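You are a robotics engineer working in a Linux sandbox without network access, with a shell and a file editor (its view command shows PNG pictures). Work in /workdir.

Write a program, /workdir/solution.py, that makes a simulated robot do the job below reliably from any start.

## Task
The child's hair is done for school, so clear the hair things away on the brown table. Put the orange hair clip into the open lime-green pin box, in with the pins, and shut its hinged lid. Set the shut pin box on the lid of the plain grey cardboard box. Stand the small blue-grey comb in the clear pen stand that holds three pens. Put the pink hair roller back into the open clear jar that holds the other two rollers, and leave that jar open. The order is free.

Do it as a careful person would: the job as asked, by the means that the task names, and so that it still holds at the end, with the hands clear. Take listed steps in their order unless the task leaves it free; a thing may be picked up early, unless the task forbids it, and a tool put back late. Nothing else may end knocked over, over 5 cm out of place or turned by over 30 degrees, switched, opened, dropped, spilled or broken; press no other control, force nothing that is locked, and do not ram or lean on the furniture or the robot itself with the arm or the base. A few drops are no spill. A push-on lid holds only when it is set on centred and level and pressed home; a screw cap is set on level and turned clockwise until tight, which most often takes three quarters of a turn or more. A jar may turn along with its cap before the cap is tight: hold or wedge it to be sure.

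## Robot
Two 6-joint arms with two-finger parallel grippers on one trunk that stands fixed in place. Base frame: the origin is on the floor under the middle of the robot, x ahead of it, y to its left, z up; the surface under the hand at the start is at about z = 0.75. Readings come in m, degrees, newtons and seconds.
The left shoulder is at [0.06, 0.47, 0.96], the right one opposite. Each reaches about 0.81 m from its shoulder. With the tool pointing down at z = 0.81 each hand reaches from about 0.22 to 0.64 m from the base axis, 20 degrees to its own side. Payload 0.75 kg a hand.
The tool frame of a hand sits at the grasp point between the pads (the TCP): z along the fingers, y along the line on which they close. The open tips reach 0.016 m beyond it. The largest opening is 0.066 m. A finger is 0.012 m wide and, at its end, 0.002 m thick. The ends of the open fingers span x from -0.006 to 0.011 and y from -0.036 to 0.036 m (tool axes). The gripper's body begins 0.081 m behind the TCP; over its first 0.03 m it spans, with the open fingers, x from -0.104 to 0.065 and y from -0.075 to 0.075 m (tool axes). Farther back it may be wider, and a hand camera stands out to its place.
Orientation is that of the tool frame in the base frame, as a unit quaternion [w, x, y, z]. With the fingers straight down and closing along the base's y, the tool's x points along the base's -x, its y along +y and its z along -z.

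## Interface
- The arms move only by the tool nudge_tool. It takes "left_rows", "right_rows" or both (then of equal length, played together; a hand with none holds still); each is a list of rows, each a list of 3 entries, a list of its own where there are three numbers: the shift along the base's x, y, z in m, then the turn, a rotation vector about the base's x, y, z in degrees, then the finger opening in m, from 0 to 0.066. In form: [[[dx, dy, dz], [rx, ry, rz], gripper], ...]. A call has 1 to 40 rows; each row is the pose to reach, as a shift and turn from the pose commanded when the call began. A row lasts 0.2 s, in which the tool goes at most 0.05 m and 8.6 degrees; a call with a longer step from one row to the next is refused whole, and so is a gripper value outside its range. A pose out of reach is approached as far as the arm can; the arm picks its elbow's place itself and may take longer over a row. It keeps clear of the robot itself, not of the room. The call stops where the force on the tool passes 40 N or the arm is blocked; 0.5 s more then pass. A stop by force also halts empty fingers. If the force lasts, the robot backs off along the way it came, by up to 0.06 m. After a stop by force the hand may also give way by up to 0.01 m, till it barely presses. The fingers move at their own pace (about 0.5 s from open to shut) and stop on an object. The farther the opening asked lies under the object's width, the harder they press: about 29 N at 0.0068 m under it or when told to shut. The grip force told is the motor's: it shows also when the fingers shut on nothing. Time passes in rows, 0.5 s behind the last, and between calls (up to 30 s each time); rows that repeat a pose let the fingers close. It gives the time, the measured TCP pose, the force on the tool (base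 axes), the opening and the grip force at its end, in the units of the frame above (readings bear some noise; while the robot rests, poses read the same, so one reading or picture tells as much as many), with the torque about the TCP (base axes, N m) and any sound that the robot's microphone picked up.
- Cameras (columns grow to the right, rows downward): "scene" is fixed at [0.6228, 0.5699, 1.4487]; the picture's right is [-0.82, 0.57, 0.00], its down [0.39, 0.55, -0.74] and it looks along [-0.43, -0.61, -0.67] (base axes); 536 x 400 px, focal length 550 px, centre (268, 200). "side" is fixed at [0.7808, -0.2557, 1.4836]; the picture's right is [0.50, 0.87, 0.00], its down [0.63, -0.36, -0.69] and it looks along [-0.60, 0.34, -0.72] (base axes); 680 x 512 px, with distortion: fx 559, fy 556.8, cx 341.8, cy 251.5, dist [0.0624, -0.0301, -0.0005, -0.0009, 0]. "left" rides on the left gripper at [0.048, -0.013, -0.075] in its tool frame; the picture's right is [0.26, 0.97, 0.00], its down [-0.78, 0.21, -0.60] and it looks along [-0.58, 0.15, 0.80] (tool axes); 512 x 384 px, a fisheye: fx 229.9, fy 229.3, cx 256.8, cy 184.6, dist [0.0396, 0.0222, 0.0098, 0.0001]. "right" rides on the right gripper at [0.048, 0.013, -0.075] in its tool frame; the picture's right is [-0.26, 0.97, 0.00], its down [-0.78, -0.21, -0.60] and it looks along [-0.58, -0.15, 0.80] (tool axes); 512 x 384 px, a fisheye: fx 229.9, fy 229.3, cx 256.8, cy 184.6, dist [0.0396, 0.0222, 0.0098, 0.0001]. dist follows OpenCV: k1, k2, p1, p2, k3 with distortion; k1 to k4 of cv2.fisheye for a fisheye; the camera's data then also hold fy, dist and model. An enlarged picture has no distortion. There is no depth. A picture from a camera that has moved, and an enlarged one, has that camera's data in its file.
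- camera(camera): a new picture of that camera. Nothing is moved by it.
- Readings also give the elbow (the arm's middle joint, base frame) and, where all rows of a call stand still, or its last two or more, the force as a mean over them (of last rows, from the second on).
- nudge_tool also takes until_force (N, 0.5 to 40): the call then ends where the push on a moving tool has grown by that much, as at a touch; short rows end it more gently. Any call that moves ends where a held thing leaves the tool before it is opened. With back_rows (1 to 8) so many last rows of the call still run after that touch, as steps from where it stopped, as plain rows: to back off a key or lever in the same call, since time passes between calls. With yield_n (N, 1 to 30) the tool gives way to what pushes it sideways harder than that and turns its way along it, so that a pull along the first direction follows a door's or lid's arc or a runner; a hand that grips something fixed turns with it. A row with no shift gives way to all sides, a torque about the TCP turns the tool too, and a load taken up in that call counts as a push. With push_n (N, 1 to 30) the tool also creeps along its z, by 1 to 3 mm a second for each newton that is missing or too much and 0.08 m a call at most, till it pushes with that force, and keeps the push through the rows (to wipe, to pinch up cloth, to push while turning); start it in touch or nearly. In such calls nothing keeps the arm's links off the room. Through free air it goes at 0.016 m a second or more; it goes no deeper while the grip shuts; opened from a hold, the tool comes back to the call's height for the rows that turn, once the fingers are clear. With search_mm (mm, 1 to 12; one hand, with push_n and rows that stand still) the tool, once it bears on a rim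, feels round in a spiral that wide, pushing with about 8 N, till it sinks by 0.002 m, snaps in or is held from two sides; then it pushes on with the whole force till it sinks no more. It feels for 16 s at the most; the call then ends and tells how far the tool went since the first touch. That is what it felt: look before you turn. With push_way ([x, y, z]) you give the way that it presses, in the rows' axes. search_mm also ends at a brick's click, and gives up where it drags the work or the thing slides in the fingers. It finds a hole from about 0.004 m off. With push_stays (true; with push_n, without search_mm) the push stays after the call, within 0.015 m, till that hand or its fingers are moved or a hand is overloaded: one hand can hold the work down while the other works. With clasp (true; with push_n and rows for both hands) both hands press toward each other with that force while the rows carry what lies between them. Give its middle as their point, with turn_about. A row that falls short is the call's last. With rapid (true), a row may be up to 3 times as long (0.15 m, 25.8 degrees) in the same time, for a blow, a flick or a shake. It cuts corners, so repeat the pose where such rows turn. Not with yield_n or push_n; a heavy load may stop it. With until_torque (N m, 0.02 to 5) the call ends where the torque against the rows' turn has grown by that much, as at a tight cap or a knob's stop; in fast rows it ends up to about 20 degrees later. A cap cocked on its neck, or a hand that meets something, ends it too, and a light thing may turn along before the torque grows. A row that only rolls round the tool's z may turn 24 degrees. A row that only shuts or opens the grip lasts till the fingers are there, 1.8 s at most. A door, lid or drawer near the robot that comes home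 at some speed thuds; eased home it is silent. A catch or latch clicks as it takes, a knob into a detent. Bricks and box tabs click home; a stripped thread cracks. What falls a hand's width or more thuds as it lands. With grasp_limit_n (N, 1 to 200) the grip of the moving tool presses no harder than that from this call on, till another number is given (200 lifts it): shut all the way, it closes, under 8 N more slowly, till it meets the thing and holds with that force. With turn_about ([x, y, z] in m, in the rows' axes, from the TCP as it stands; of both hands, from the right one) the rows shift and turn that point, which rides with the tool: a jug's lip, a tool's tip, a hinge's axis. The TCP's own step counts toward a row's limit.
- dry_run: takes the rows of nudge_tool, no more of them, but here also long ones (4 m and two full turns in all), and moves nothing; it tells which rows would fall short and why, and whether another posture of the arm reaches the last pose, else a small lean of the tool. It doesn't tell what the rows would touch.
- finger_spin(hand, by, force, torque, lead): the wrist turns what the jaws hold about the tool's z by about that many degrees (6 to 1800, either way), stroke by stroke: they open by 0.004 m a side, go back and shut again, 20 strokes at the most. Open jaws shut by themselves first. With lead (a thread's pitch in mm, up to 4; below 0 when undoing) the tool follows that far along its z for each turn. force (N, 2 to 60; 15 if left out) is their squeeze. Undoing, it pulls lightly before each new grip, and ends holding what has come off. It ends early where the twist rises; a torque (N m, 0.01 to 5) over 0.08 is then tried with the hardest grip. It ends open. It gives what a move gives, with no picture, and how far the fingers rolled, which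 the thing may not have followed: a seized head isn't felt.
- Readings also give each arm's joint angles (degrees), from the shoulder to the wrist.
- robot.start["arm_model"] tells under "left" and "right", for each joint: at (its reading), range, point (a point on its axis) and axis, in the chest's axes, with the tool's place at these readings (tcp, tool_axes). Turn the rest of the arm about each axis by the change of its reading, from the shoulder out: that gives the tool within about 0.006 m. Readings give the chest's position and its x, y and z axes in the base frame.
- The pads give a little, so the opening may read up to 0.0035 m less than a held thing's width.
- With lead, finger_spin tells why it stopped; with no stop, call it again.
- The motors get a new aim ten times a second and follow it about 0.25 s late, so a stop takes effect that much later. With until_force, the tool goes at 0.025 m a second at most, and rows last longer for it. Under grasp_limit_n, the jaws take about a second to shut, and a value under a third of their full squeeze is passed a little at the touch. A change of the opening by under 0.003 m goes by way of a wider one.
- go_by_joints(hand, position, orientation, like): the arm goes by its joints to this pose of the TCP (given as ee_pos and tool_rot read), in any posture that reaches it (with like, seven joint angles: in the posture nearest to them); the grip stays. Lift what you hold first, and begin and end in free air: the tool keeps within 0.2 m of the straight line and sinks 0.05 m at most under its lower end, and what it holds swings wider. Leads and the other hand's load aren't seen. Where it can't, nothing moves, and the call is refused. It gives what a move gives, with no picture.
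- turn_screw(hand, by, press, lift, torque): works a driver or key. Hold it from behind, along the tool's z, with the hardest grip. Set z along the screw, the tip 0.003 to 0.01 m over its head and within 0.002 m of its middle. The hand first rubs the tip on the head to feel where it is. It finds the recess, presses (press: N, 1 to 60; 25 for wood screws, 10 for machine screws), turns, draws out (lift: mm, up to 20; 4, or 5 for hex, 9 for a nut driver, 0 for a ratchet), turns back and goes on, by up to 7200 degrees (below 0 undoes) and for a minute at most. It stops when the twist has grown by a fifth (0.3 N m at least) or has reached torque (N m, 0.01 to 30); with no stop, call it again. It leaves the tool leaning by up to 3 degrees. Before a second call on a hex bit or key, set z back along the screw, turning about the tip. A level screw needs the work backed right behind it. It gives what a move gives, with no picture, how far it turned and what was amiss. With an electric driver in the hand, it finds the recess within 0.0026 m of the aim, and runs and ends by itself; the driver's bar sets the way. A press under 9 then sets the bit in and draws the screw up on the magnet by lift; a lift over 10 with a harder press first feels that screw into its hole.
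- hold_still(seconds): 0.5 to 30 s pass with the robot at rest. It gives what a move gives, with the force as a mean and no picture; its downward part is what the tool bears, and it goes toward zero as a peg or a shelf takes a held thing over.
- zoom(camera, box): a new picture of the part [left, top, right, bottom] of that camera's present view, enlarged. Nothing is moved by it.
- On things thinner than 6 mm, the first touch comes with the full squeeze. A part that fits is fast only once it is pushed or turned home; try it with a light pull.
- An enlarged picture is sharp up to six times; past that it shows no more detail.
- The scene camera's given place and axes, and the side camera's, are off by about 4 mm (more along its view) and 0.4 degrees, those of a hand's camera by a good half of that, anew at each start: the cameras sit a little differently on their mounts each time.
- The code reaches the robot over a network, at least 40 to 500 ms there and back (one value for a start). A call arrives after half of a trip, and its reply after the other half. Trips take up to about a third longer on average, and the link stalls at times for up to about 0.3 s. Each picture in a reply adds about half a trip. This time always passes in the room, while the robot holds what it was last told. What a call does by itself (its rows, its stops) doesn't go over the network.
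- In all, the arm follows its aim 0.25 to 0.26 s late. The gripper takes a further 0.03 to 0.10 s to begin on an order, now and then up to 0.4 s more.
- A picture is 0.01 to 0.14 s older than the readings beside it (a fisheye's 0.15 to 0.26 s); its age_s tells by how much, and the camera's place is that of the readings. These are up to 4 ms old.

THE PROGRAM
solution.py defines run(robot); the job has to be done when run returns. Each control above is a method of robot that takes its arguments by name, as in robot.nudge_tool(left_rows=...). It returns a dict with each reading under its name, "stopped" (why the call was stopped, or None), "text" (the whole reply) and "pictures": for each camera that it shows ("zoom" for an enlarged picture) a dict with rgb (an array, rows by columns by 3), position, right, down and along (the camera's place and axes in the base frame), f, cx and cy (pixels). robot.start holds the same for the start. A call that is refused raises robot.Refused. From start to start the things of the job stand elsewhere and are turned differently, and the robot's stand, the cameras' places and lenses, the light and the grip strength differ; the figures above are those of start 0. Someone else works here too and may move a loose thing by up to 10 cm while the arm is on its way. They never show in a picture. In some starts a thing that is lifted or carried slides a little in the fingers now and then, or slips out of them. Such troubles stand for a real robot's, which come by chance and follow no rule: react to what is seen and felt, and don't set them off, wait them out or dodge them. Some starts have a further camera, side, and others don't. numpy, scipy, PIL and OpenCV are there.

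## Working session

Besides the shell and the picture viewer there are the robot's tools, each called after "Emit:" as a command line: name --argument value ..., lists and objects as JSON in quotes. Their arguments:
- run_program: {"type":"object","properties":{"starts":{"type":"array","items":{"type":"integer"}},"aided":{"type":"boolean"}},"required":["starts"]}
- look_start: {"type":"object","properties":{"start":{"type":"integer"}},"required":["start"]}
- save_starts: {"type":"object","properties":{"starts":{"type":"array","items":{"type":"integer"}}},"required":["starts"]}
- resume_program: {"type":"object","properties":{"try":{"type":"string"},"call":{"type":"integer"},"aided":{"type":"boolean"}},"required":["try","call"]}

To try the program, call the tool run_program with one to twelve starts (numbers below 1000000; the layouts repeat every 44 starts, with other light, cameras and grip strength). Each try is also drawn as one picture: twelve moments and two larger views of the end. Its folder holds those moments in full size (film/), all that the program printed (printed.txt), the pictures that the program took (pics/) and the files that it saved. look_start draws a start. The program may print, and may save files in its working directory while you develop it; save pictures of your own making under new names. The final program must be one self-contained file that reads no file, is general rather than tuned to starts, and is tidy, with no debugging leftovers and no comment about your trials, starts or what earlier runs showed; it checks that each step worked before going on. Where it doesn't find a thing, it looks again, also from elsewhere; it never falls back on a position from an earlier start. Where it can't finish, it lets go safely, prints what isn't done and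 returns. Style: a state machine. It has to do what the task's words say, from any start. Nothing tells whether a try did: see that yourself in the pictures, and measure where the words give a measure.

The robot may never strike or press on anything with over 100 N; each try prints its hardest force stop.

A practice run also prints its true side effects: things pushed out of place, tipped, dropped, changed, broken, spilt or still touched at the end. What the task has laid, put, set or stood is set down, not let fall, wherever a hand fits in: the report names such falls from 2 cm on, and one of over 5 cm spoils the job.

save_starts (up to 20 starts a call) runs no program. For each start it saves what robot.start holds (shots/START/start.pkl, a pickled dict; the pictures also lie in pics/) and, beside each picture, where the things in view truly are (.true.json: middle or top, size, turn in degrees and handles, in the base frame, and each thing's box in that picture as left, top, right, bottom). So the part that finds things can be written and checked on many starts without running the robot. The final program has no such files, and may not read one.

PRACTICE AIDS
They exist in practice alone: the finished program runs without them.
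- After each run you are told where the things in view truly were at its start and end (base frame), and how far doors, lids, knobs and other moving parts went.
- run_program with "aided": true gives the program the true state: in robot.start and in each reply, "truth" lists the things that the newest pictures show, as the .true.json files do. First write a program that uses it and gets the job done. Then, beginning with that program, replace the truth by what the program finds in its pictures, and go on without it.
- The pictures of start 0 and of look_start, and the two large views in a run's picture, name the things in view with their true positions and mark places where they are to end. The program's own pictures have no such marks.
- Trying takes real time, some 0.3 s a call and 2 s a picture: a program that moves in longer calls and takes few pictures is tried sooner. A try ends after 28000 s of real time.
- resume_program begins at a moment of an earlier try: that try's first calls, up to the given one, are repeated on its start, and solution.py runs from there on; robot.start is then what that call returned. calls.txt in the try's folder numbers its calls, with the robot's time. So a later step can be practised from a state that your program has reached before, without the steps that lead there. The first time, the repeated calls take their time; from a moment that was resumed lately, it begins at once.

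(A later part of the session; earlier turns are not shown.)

```bash
cd /workdir; cat src/30_arm.py; cat dev/x_res.py; cat dev/x_trace.py
```

```text
# ---------------------------------------------------------------- arms

# A hand's frame has the tool's axes and its origin midway between the fingertips.
TIPS = Pose([0.003, 0, 0.016])
FULLY_OPEN, FIRST_TOUCH, SQUEEZE = 0.066, 2, 20
# An upward force that is more than the joints' friction reads while the hand sinks.
BEARING = 9

# A finger by distance from its tip: half its width, and its inner and outer face beyond half the opening.
FINGER = np.array([[0.0, 0.0052, 0.0, 0.0023], [0.01, 0.0083, 0.0007, 0.007], [0.03, 0.0145, 0.002, 0.0165],
                   [0.05, 0.0205, 0.003, 0.025], [0.062, 0.026, 0.003, 0.027], [0.1, 0.026, 0.003, 0.027]])
TIP_OUTLINE = np.array([[0.0109, 0.0166, -0.03], [0.0052, 0.0023, 0], [0.0052, 0, 0], [-0.0045, 0, 0],
                        [-0.0147, 0.0027, -0.03]])

# How an arm's errors wander while a joint turns by 15 degrees.
DRIFT = np.diag(np.r_[[0.12 * RAD] * 6, [0.0004] * 3, np.zeros(11)] ** 2)

# In an arm with a straighter elbow than this, friction alone reads as a large force while shoulder and elbow turn
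# against each other.
STRETCHED = 48 * RAD


def bent(q, least):
    """Joint positions drawn in towards the shoulder until the elbow is bent by at least so much."""
    return q + np.maximum(least - q[..., 2:3], 0) * [0, -0.43, 1, 0, -0.57, 0]


def unstretched(path):
    """The path, continued until the arm is no longer stretched: up by the shoulder, then down by the elbow."""
    last, lack = path[-1], STRETCHED - path[-1, 2]
    if lack <= 0:
        return path
    lifted = last + [0, -0.43 * lack - 0.01, -0.005, 0, 0.43 * lack, 0]
    return np.vstack([path, np.linspace(last, lifted, 5)[1:], np.linspace(lifted, bent(last, STRETCHED), 6)[1:]])


def strain(q):
    """The cost of a stretched arm."""
    return 3 * np.clip((STRETCHED + 8 * RAD - q[..., 2]) / (20 * RAD), 0, None) ** 2


class Arm:
    """One arm: its kinematics, what its joints' friction does, and how far its readings are off."""

    def __init__(self, robot, name):
        self.robot, self.name = robot, name
        model = robot.start["arm_model"][name]
        point = np.array(model["point"])
        self.shoulder = point[1] + robot.start["chest position"]
        upper = point[3] - point[1]
        self.lengths = norm(upper), norm(point[5] - point[3]), norm(np.array(model["tcp"]) - point[5])
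        self.crook = np.arctan2(norm(upper[:2]), upper[2]) - model["at"][1] * RAD
        low, high = np.array(model["range"])[[0, 1, 3, 4, 5, 6]].T
        self.low = np.maximum(low + 4, [-180, -180, 29, -180, 12, -180]) * RAD
        self.high = (high - [4, 2.5, 25, 4, 4, 4]) * RAD
        self.clicked = False
        self.read(robot.start)
        self.asked = min(self.opening, FULLY_OPEN)
        self.mount = (self.reading @ TIPS).inv() @ View(robot.start["pictures"][name]).pose

        # Friction: a joint's aim leads it the way it last moved, and must cross a dead band to turn it round.
        self.band = np.array([0.13, 1.3, 0.38, 0.13, 0.2, 0.15]) * RAD
        self._assume_rest(np.array([0, 0.6, 0, 0, 0, 0]))

        # Joint offsets (6), the map's frame against the base (6), the camera's mount (6), sag (2).
        self.errors = np.zeros(20)
        self.error_cov = np.diag(np.r_[[3 * RAD] * 6, [0.006] * 3, [0.4 * RAD] * 3,
                                       [0.0025] * 3, [0.25 * RAD] * 3, [1.5 * RAD] * 2] ** 2)
        tcp = self._slopes(lambda e: self.true_pose(self.q, e))[:3] * (np.arange(20) < 6)
        self.errors, self.error_cov = kalman(self.errors, self.error_cov, tcp, np.zeros(3), 0.006 ** 2 * np.eye(3))
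        self.first_guess = self.errors, self.error_cov

    def read(self, reply):
        w, x, y, z = reply[self.name + "_tool_rot"]
        self.reading = Pose(reply[self.name + "_ee_pos"], Rotation.from_quat([x, y, z, w]).as_matrix())
        self.q = self.inverse(self.reading)
        self.opening, self.squeeze = reply[self.name + "_opening"], reply[self.name + "_grip_force"]
        self.push = reply[self.name + "_wrist_force"][2]
        self.clicked = self.clicked or "click" in str(reply.get("heard"))

    # Kinematics of the TCP, in the robot's own frame.

    def _links(self, q):
        swing = turn(2, q[..., 0])
        upper, fore = swing @ turn(1, q[..., 1] + self.crook), swing @ turn(1, q[..., 1] + q[..., 2])
        return upper, fore, fore @ turn(2, q[..., 3]) @ turn(1, q[..., 4]) @ turn(2, q[..., 5])

    def forward(self, q):
        links = self._links(q)
        return Pose(self.shoulder + sum(n * M[..., 2] for n, M in zip(self.lengths, links)), links[2])

    def skeleton(self, q):
        """Shoulder, elbow, wrist and TCP."""
        steps = [n * M[..., 2] for n, M in zip(self.lengths, self._links(q))]
        return self.shoulder + np.cumsum(np.stack([0 * steps[0]] + steps, -2), -2)

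    def inverse(self, pose):
        a, b, c = self.lengths
        wrist = pose.p - c * pose.R[..., 2] - self.shoulder
        bend = np.arccos(np.clip((norm(wrist) ** 2 - a * a - b * b) / (2 * a * b), -1, 1))
        lean = np.arctan2(norm(wrist[..., :2]), wrist[..., 2]) - np.arctan2(b * np.sin(bend), a + b * np.cos(bend))
        swing = np.arctan2(wrist[..., 1], wrist[..., 0])
        W = (turn(2, swing) @ turn(1, lean + bend)).swapaxes(-1, -2) @ pose.R
        return np.stack([swing, lean - self.crook, bend + self.crook, np.arctan2(W[..., 1, 2], W[..., 0, 2]),
                         np.arccos(np.clip(W[..., 2, 2], -1, 1)), np.arctan2(W[..., 2, 1], -W[..., 2, 0])], -1)

    def slack(self, q):
        """How far the joints are from their limits, a straight elbow and a straight wrist; below 0 is out."""
        return np.minimum(q - self.low, self.high - q).min(-1)

    # The hand's true pose, in the map's frame.

    def _load(self, q):
        """Gravity's pull on each joint, about 1 in a middling posture."""
        upper, fore = np.sin(q[..., 1] + self.crook), np.sin(q[..., 1] + q[..., 2])
        return np.stack(np.broadcast_arrays(0, upper + 0.6 * fore, fore, 0, 0, 0), -1)

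    def _offsets(self, q, errors):
        return errors[:6] + (self._load(q) - 1) * np.r_[0, errors[18:], 0, 0, 0]

    @staticmethod
    def _map_frame(errors):
        middle = Pose([0.45, 0, TABLE])
        return middle.nudged(errors[6:12]) @ middle.inv()

    def true_pose(self, q, errors=None):
        errors = self.errors if errors is None else errors
        return self._map_frame(errors) @ self.forward(q + self._offsets(q, errors)) @ TIPS

    def joints_for(self, pose):
        q = self.inverse(self._map_frame(self.errors).inv() @ pose @ TIPS.inv())
        return q - self._offsets(q, self.errors)

    def raised(self, q, rise, slant=0):
        """Joint positions on the hand's way up, at first on a slant, as nearly as the joints allow."""
        heights = np.linspace(0, rise, 2 + int(rise / 0.014))[:, None]
        path = self.joints_for(self.true_pose(q).shifted(heights * UP + np.minimum(heights, 0.05) * slant))
        path = bent(np.where(np.abs(path - q).max(0) < 1.2, path, q), min(q[2] - 0.5 * RAD, STRETCHED))
        return np.clip(path, np.minimum(self.low, q), np.maximum(self.high, q))

    @property
    def pose(self):
        return self.true_pose(self.q)

    def lens_pose(self, errors=None):
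        """The camera's pose in the hand's frame."""
        return self.mount.nudged((self.errors if errors is None else errors)[12:18])

    def camera(self, q, errors=None):
        return self.true_pose(q, errors) @ self.lens_pose(errors)

    def _slopes(self, pose_of):
        here = pose_of(self.errors)
        return np.array([here.step_to(pose_of(self.errors + e)) for e in 1e-5 * np.eye(20)]).T / 1e-5

    def hide_in(self, view):
        """Marks what this arm covers in a fixed camera's picture."""
        joints, cube = self.skeleton(self.q), grid(*[[-1, 1]] * 3)
        for a, b in zip(joints[:2], joints[1:]):
            view.hide(np.vstack([a + 0.05 * cube, b + 0.05 * cube]))
        view.hide(self.pose.apply(np.vstack([cube * [0.085, 0.075, 0.05] + [-0.03, 0, -0.15],
                                             cube * [0.015, 0.045, 0.005], cube * 0.04 + [0, 0, -0.22]])))

    def hide_fingers(self, view):
        """Marks what the fingers and their rail cover in this hand's own picture."""
        own = view.at(self.lens_pose())
        back, half, inner, outer = np.array([np.interp(np.arange(0, 0.1, 0.005), FINGER[:, 0], c) for c in FINGER.T])
        for side in (-1, 1):
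            own.hide(np.vstack([np.stack([s * (x + 0.0004), side * (self.opening / 2 + y), 0.0004 - back], -1)
                                for s in (-1, 1) for x, y in ((half, inner), (0.003 + 0.55 * half, outer))]))
        rows, columns = np.indices(view.hidden.shape)
        view.hidden[(rows > 0.8 * len(rows)) | (np.hypot(columns - view.c[0], rows - view.c[1]) > 1.1 * view.f[0])] = 1

    def find_fingertips(self, views):
        """Learns how the camera sits on its mount from the outline of the fully open fingers."""
        red, _, blue = np.mean([v.rgb for v in views], 0, dtype=np.float32).transpose(2, 0, 1)
        backdrop = blur(np.minimum(red + 1.5 * np.abs(red - blue), 190), 0.7)
        own, shift = views[0].at(self.lens_pose()), np.zeros(3)
        for span, count in ((0.007, 19), (0.001, 7), (0.0003, 7)):
            shifts = shift + grid(*[np.linspace(-span, span, count)] * 3)
            contrast = 0
            for side, (start, points) in itertools.product((1, -1), ((0, 16), (2, 6), (3, 16))):
                ends = (TIP_OUTLINE[start:start + 2] + [0, FULLY_OPEN / 2, 0]) * [1, side, 1]
                px = np.float32(own.project(np.linspace(*ends, points + 2)[1:-1] - shifts[:, None]))
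                out = np.float32(side * unit(px[:, -1:] - px[:, :1])[..., ::-1] * [-1, 1])
                outside, inside = (cv2.remap(backdrop, px + s * out, None, cv2.INTER_LINEAR) for s in (1, -1))
                contrast = contrast + (outside - inside).sum(1)
            shift = shifts[contrast.argmax()]
        H = self._slopes(lambda e: self.lens_pose(e).inv())[:3]
        self.errors, self.error_cov = kalman(self.errors, self.error_cov, H, -shift @ own.pose.R,
                                             0.0004 ** 2 * np.eye(3))

    def _camera_slopes(self, q):
        return self._slopes(lambda e: self.camera(q, e))

    def unlearn(self, views):
        """Forgets all but the mount; gives where these pictures' cameras are then expected, with slopes and noise."""
        learnt = self.errors
        poses, slopes = [self.camera(v.q) for v in views], [self._camera_slopes(v.q) for v in views]
        self.errors, self.error_cov = self.first_guess
        self.find_fingertips(views)
        return ([pose.nudged(H @ (self.errors - learnt)) for pose, H in zip(poses, slopes)], np.vstack(slopes),
                block_diag(*[2 * H @ DRIFT @ H.T + pose_spread(0.0005, 0.06) for H in slopes]))

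    def locate(self, view, table):
        """Finds the true pose of this hand's picture on the map and learns the arm's errors from it."""
        self.reading = view.pose @ (TIPS @ self.mount).inv()
        view.q = self.q = self.inverse(self.reading)
        self.hide_fingers(view)
        H, before = self._camera_slopes(self.q), self.errors
        found = table.locate(view.at(self.camera(self.q)), H @ self.error_cov @ H.T)
        if found:
            for _ in range(2):
                H = self._camera_slopes(self.q)
                miss = self.camera(self.q).step_to(found[0]) + H @ (self.errors - before)
                self.errors, cov = kalman(before, self.error_cov, H, miss, found[1] + pose_spread(0.0002, 0.06))
            self.error_cov = cov
        view.pose = self.camera(self.q)
        return found is not None

    # Moving.

    def _without_droop(self, q):
        return q - self._load(q) * np.array([0, 1.2, 0.4, 0, 0, 0]) * RAD

    def _assume_rest(self, way):
        self.way, self.lead = way, way * self.band
        self.aim = self.forward(self._without_droop(self.q) + self.lead)

    def _send(self, aims, **options):
        """Plays the joints' aims as rows, in as many calls as that takes; gives why it stopped, if it did."""
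        poses = self.forward(np.array(aims))
        index = 0
        while index < len(poses):
            rows, last = [], np.zeros(6)
            while index < len(poses) and len(rows) < 36 and norm(last[3:]) < 110 * RAD:
                step = self.aim.step_to(poses[index])
                parts = int(max(norm(step[:3] - last[:3]) / 0.048, norm(step[3:] - last[3:]) / (8.2 * RAD))) + 1
                rows += list(np.linspace(last, step, parts + 1)[1:])
                last, index = step, index + 1
            rows = [[r[:3].tolist(), (r[3:] / RAD).tolist(), self.asked] for r in rows]
            reply = self.robot.nudge_tool(**{self.name + "_rows": rows}, **options)
            self.read(reply)
            self.aim = poses[index - 1]
            if reply["stopped"]:
                return reply["stopped"]
        return None

    def follow(self, path, touching=False, retries=4):
        """Runs through joint positions, with the aims leading by as much as friction holds the joints back."""
        start = self.q
        way, last, aims = self.way, start, []
        for q in path:
            moves = np.abs(q - last) > 0.05 * RAD
            way, last = np.where(moves, np.sign(q - last), way), np.where(moves, q, last)
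            aims.append(self._without_droop(q) + self.lead + (way - self.way) * self.band)
        stopped = self._send(aims)
        travel = np.minimum(np.abs(self.q - start) / (15 * RAD), 3)
        self.error_cov = self.error_cov + DRIFT * np.r_[travel, [travel.max()] * 14]
        if stopped:
            self._assume_rest(np.zeros(6))
            if "force" in stopped and self.q[2] < STRETCHED + 4 * RAD and retries and not touching:
                return self.follow(path[norm(path - self.q).argmin():], retries=retries - 1)
            raise Trouble(f"the {self.name} arm stopped: {stopped}")
        self.way, self.lead = way, aims[-1] - self._without_droop(path[-1] if touching else self.q)

    def line_to(self, goal, speed=0.012):
        """The joint positions along a straight line; speed is in metres a row."""
        step = self.pose.step_to(goal)
        count = int(max(norm(step[:3]) / speed, norm(step[3:]) / (5 * RAD))) + 1
        return self.joints_for(self.pose.nudged(np.linspace(0, 1, count + 1)[1:, None] * step))

    def move(self, goal, speed=0.012, within=None, touching=False):
        """Goes straight to the goal; with within, corrects until it is that near, height counting half."""
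        path = self.line_to(goal, speed)
        if self.slack(path).min() < min(-2 * RAD, self.slack(self.q) - RAD):
            raise Trouble(f"the {self.name} arm can't reach along that line")
        self.follow(path, touching)
        for _ in range(4 if within else 0):
            if norm((goal.p - self.pose.p) * [1, 1, 0.5]) < within:
                break
            self.follow(self.line_to(goal, 0.002))

    def grip(self, opening, force=SQUEEZE):
        """Sets the fingers and waits for them; gives the opening that they reach."""
        self.asked = float(np.clip(opening, 0, FULLY_OPEN))
        rows = [[[0, 0, 0], [0, 0, 0], self.asked]] * 3
        for _ in range(2):
            reply = self.robot.nudge_tool(**{self.name + "_rows": rows}, grasp_limit_n=force)
            self.read(reply)
            if not reply["stopped"]:
                break
            self._assume_rest(np.zeros(6))
        return self.opening

    def open(self):
        if self.asked < FULLY_OPEN:
            self.grip(FULLY_OPEN)

    def take(self):
        """Closes gently and then firmly, waiting longer if the squeeze is slow to come; gives the opening."""
        self.grip(0, FIRST_TOUCH)
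        self.grip(0)
        return self.opening if self.squeeze > 0.7 * SQUEEZE else self.grip(0)

    def release(self, opening, way_out):
        """Opens the fingers; where they jam in a holder, and so would lift it, they come out a little first."""
        self.grip(opening)
        for _ in range(3):
            if self.opening < self.asked - 0.0006:
                self.grip(self.opening - 0.0025)
                self.move(self.pose.shifted(0.004 * way_out), 0.002)
                self.grip(opening)

    def ease(self):
        """Stops pressing, without leaving what the hand bears on."""
        self.move(self.pose, touching=True)

    def touch_down(self, start, farthest):
        """Sinks from the start in short moves until the hand or its load bears on something; tells whether it does."""
        bearing = max(self.push + 2.5, BEARING)
        for depth in np.arange(0.0025, farthest, 0.0025):
            self.move(start.shifted(-depth * UP), touching=True)
            if self.push > bearing:
                return True
        return False

def run(robot):
    import pickle
    L=[l for l in pickle.load(open('/workdir/runs/054_start162/log.pkl','rb')) if l[0]!='note']
    rows=L[156][1]['right_rows']
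    P=[Pose(r[0],from_rotvec(np.array(r[1])*RAD)) for r in rows]
    base=Pose(); a=0
    def show(r):
        T=r['truth']
        print(np.array(r['right_ee_pos'])*1e3,np.array(r['right_wrist_force']),r['right_opening'],[(np.array(t['centre'])*1e3,t['tilt']) for t in T if t['name'] in('pin box','hair pin')],r['stopped'])
    for b in CUTS:
        part=[[(p.p-base.p).tolist(),(to_rotvec(p.R@base.R.T)/RAD).tolist(),0.0] for p in P[a:b]]
        show(robot.nudge_tool(right_rows=part)); base=P[b-1]; a=b
CUTS=[5,11,14,15,16,17,18,19,20,21,22,24]
# development only: traces the job
import time as _t
def _tr(cls,name,after):
    f=getattr(cls,name)
    def g(self,*a,**k):
        t0=_t.process_time(); r=f(self,*a,**k); after(self,r,_t.process_time()-t0,*a); return r
    g.__name__=name; setattr(cls,name,g)
def _pp(P): return (np.array(P.p),np.array(P.R))
def _hd(H): z=H.R[:,2]; return '(%.0f,%.0f,%.0f) tilt %.0f az %.0f cam %s'%(*((H.p-TABLE*UP)*1e3),np.arccos(-z[2])/RAD,np.arctan2(z[1],z[0])/RAD,'up' if H.R[2,0]>0 else 'dn')
JOB=[]; JOBSTATE=['']; VERBOSE=False
for _n in('survey','choose','pick','deliver','shut','drag','verify','recover','set_down','finish'):
    def _mk(n,f):
        def g(self):
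            JOB[:]=[self]; JOBSTATE[0]=n; _snap(self,n); print('==',n,self.name,'call',self.robot.n); note('state',name=n,thing=self.name,holder=self.holder)
            if n=='recover' and self.tries['trouble']>=STOP_AT: return None
            r=f(self)
            if n=='choose' and r!=self.finish:
                p=self.plan; print('  plan',self.step,self.name,'->',self.holder,p.arm.name,'%.1f'%p.cost,*([_hd(self.scene.pose(self.name)@p.grasp),'=>',_hd(p.place@p.grasp)] if p.grasp is not None else [_hd(p.place)]))
            if n=='survey': print('  ',' | '.join('%s (%.0f,%.0f) %.0f° q%.2f'%(k,*v.pose.p[:2]*1e3,v.pose.yaw/RAD,v.quality) for k,v in self.scene.things.items())); note('scene',points=np.float32(self.scene.points()))
            return r
        g.__name__=n; return g
    setattr(Job,_n,_mk(_n,getattr(Job,_n)))
STOP_AT=99
def _look(self,v,dt):
    note('view',name='%s'%self.name,hand=self.arm.name,pose=_pp(v.pose),tool=_pp(self.arm.pose),ok=v.located,hidden=np.packbits(v.hidden),held=self.held and _pp(self.plan.grasp),n=self.robot.n,opening=self.arm.opening,
         things={k:(_pp(s.pose),s.angle) for k,s in self.scene.things.items()})
    if not v.located or max(MATCH)<0.52: print('  look',self.robot.n,v.located,'%.2f'%max(MATCH))
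    if VERBOSE or (norm(JUMP[0][:3])>0.003 and self.tries['survey'] and self.name and JOBSTATE[0] in('pick','deliver','shut')): print('  jump #%d'%self.robot.n,JUMP[0][:3]*1e3,JUMP[0][3:]/RAD,'m%.2f'%max(MATCH),'elbow %.0f'%(self.arm.q[2]/RAD))
    MATCH.clear()
MATCH=[]; JUMP=[]
_al=Arm.locate
def _locate(self,view,table):
    q=self.inverse(view.pose @ (TIPS @ self.mount).inv()); b=self.true_pose(q); r=_al(self,view,table); d=b.step_to(self.pose); JUMP[:]=[d,b]; return r
Arm.locate=_locate
_tr(TableMap,'_align',lambda s,r,dt,*a:MATCH.append(r[2]))
_tr(Job,'look',_look)
_ff=Scene.follow
def _follow(self,name,views):
    b=self.things[name]; r=_ff(self,name,views); s=self.things[name]; d=b.pose.step_to(s.pose)
    print('  follow',name,'#%d'%JOB[0].robot.n,'' if r else 'LOST',d[:2]*1e3,'%.1f° q%.2f'%(d[5]/RAD,s.quality),'lid %.1f'%(s.angle/RAD) if name=='pin box' else ''); return r
Scene.follow=_follow
_ch=Job.check_hold
def _check(self,view):
    look=self.held.look; SL.clear(); r=_ch(self,view)
    d=Pose().step_to(best_of(SL[1:]).pose@look.inv())
    print('  hold #%d'%self.robot.n,'' if r else 'SLID','%.1f'%(self.arm.opening*1e3),'q',*['%.2f'%s.quality for s in SL],d[:3]*1e3,'%.1f°'%(d[4]/RAD)); return r
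SL=[]
_tr(Job,'sight_load',lambda s,r,dt,*a:SL.append(r))
_cf=Scene.confirm
def _confirm(self,name,view):
    b=self.things[name]; s=self.refit(name,[view],b); r=_cf(self,name,view); print('  confirm',name,r,(s.pose.p-b.pose.p)[:2]*1e3,'q%.2f'%s.quality); return r
Scene.confirm=_confirm
_tr(Scene,'is_stowed',lambda s,r,dt,n,v:print('  stowed',n,r,*([(s.pose(HOLDERS[n]).inv()@s.pose(n)).p*1e3,'q%.2f'%s.things[n].quality] if n in s.things and n in('clip','pin box') else [])))
_tr(Arm,'touch_down',lambda s,r,dt,h,f:print('  touch #%d'%s.robot.n,r,'z %.1f'%((s.pose.p[2]-TABLE)*1e3),'F',s.push))
Job.check_hold=_check
_tr(Job,'lower',lambda s,r,dt,hand,rise,*a:print('  lowered #%d'%s.robot.n,'err',(s.arm.pose.p-hand.p)*1e3,'%.1f°'%(norm(s.arm.pose.step_to(hand)[3:])/RAD)))
_tr(Job,'plan_placing',lambda s,r,dt:print('  placing',s.holder,_hd(s.plan.place@s.plan.grasp),*(['rel',(s.scene.pose(s.holder).inv()@s.plan.place).p*1e3] if s.holder else []),'%.1fs'%dt))
_tk=Arm.take
def _take(self):
    n=self.robot.n; r=_tk(self); print('  grip #%d'%self.robot.n,'%.1f'%(r*1e3),'z %.1f'%((self.pose.p[2]-TABLE)*1e3),self.squeeze,'SLID regrip' if self.robot.n>n+3 else ''); return r
Arm.take=_take
_rl=Arm.release
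def _release(self,o,w):
    n=self.robot.n; z=self.pose.p[2]; _rl(self,o,w)
    if self.robot.n>n+1: print('  SLID jam #%d-%d'%(n,self.robot.n),'rose %.1f'%((self.pose.p[2]-z)*1e3),'short %.1f'%((self.asked-self.opening)*1e3))
Arm.release=_release
_tr(Scene,'study_jar',lambda s,r,dt,v:print('  rings',r,np.ravel([c.mean(0)[:2]*1e3 for c in np.split(s.contents['jar'],r)]) if r>=2 else ''))

import pickle as _p, os as _os
class _P(_p.Pickler):
    def persistent_id(s,o):
        if isinstance(o,type) and globals().get(o.__name__) is o and o.__name__ not in('Counter',): return o.__name__
        if JOB and o is JOB[0].robot: return 'robot'
        if isinstance(o,Shape): return 'shape:'+[k for k in SHAPES if SHAPES[k] is o][0]
        if JOB and o is JOB[0].scene.table and s.lean: return 'table'
class _U(_p.Unpickler):
    def persistent_load(s,n): return s.given[n] if n in s.given else SHAPES[n[6:]] if n.startswith('shape:') else globals()[n]
def _dump(o,f,lean):
    with open(f,'wb') as h: p=_P(h); p.lean=lean; p.dump(o)
def _load(f,**given):
    u=_U(open(f,'rb')); u.given=given; return u.load()
def _snap(job,state):
    k=job.tries['survey']
    if not _os.path.exists('table%d.pkl'%k): _dump(job.scene.table,'table%d.pkl'%k,False)
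    _dump((job,state,k),'snap%d_%s.pkl'%(job.robot.n,state),True)
RESUME=None
def restore(robot,run,call,state):
    import glob; d='/workdir/runs/'+run
    job,state,k=_load('%s/snap%d_%s.pkl'%(d,call,state),robot=robot,table=None); job.held=getattr(job,'held',None); job.scene.latched=getattr(job.scene,'latched','lid' in job.done); job.scene.table=_load('%s/table%d.pkl'%(d,k)); robot.n=call; JOB[:]=[job]
    return job
def drive(job,state,until=None):
    while state and job.tries['trouble']<2*MOST_TROUBLES:
        try: state=state()
        except (Trouble,job.robot.Refused) as t: print('Trouble:',t); state=job.recover
        if until and until(job,state): break
def true(robot,*names):
    return ' '.join('%s %s'%(t['name'],np.array(t['centre'])*1e3) for t in robot.truth or [] if t['name'] in names)
```

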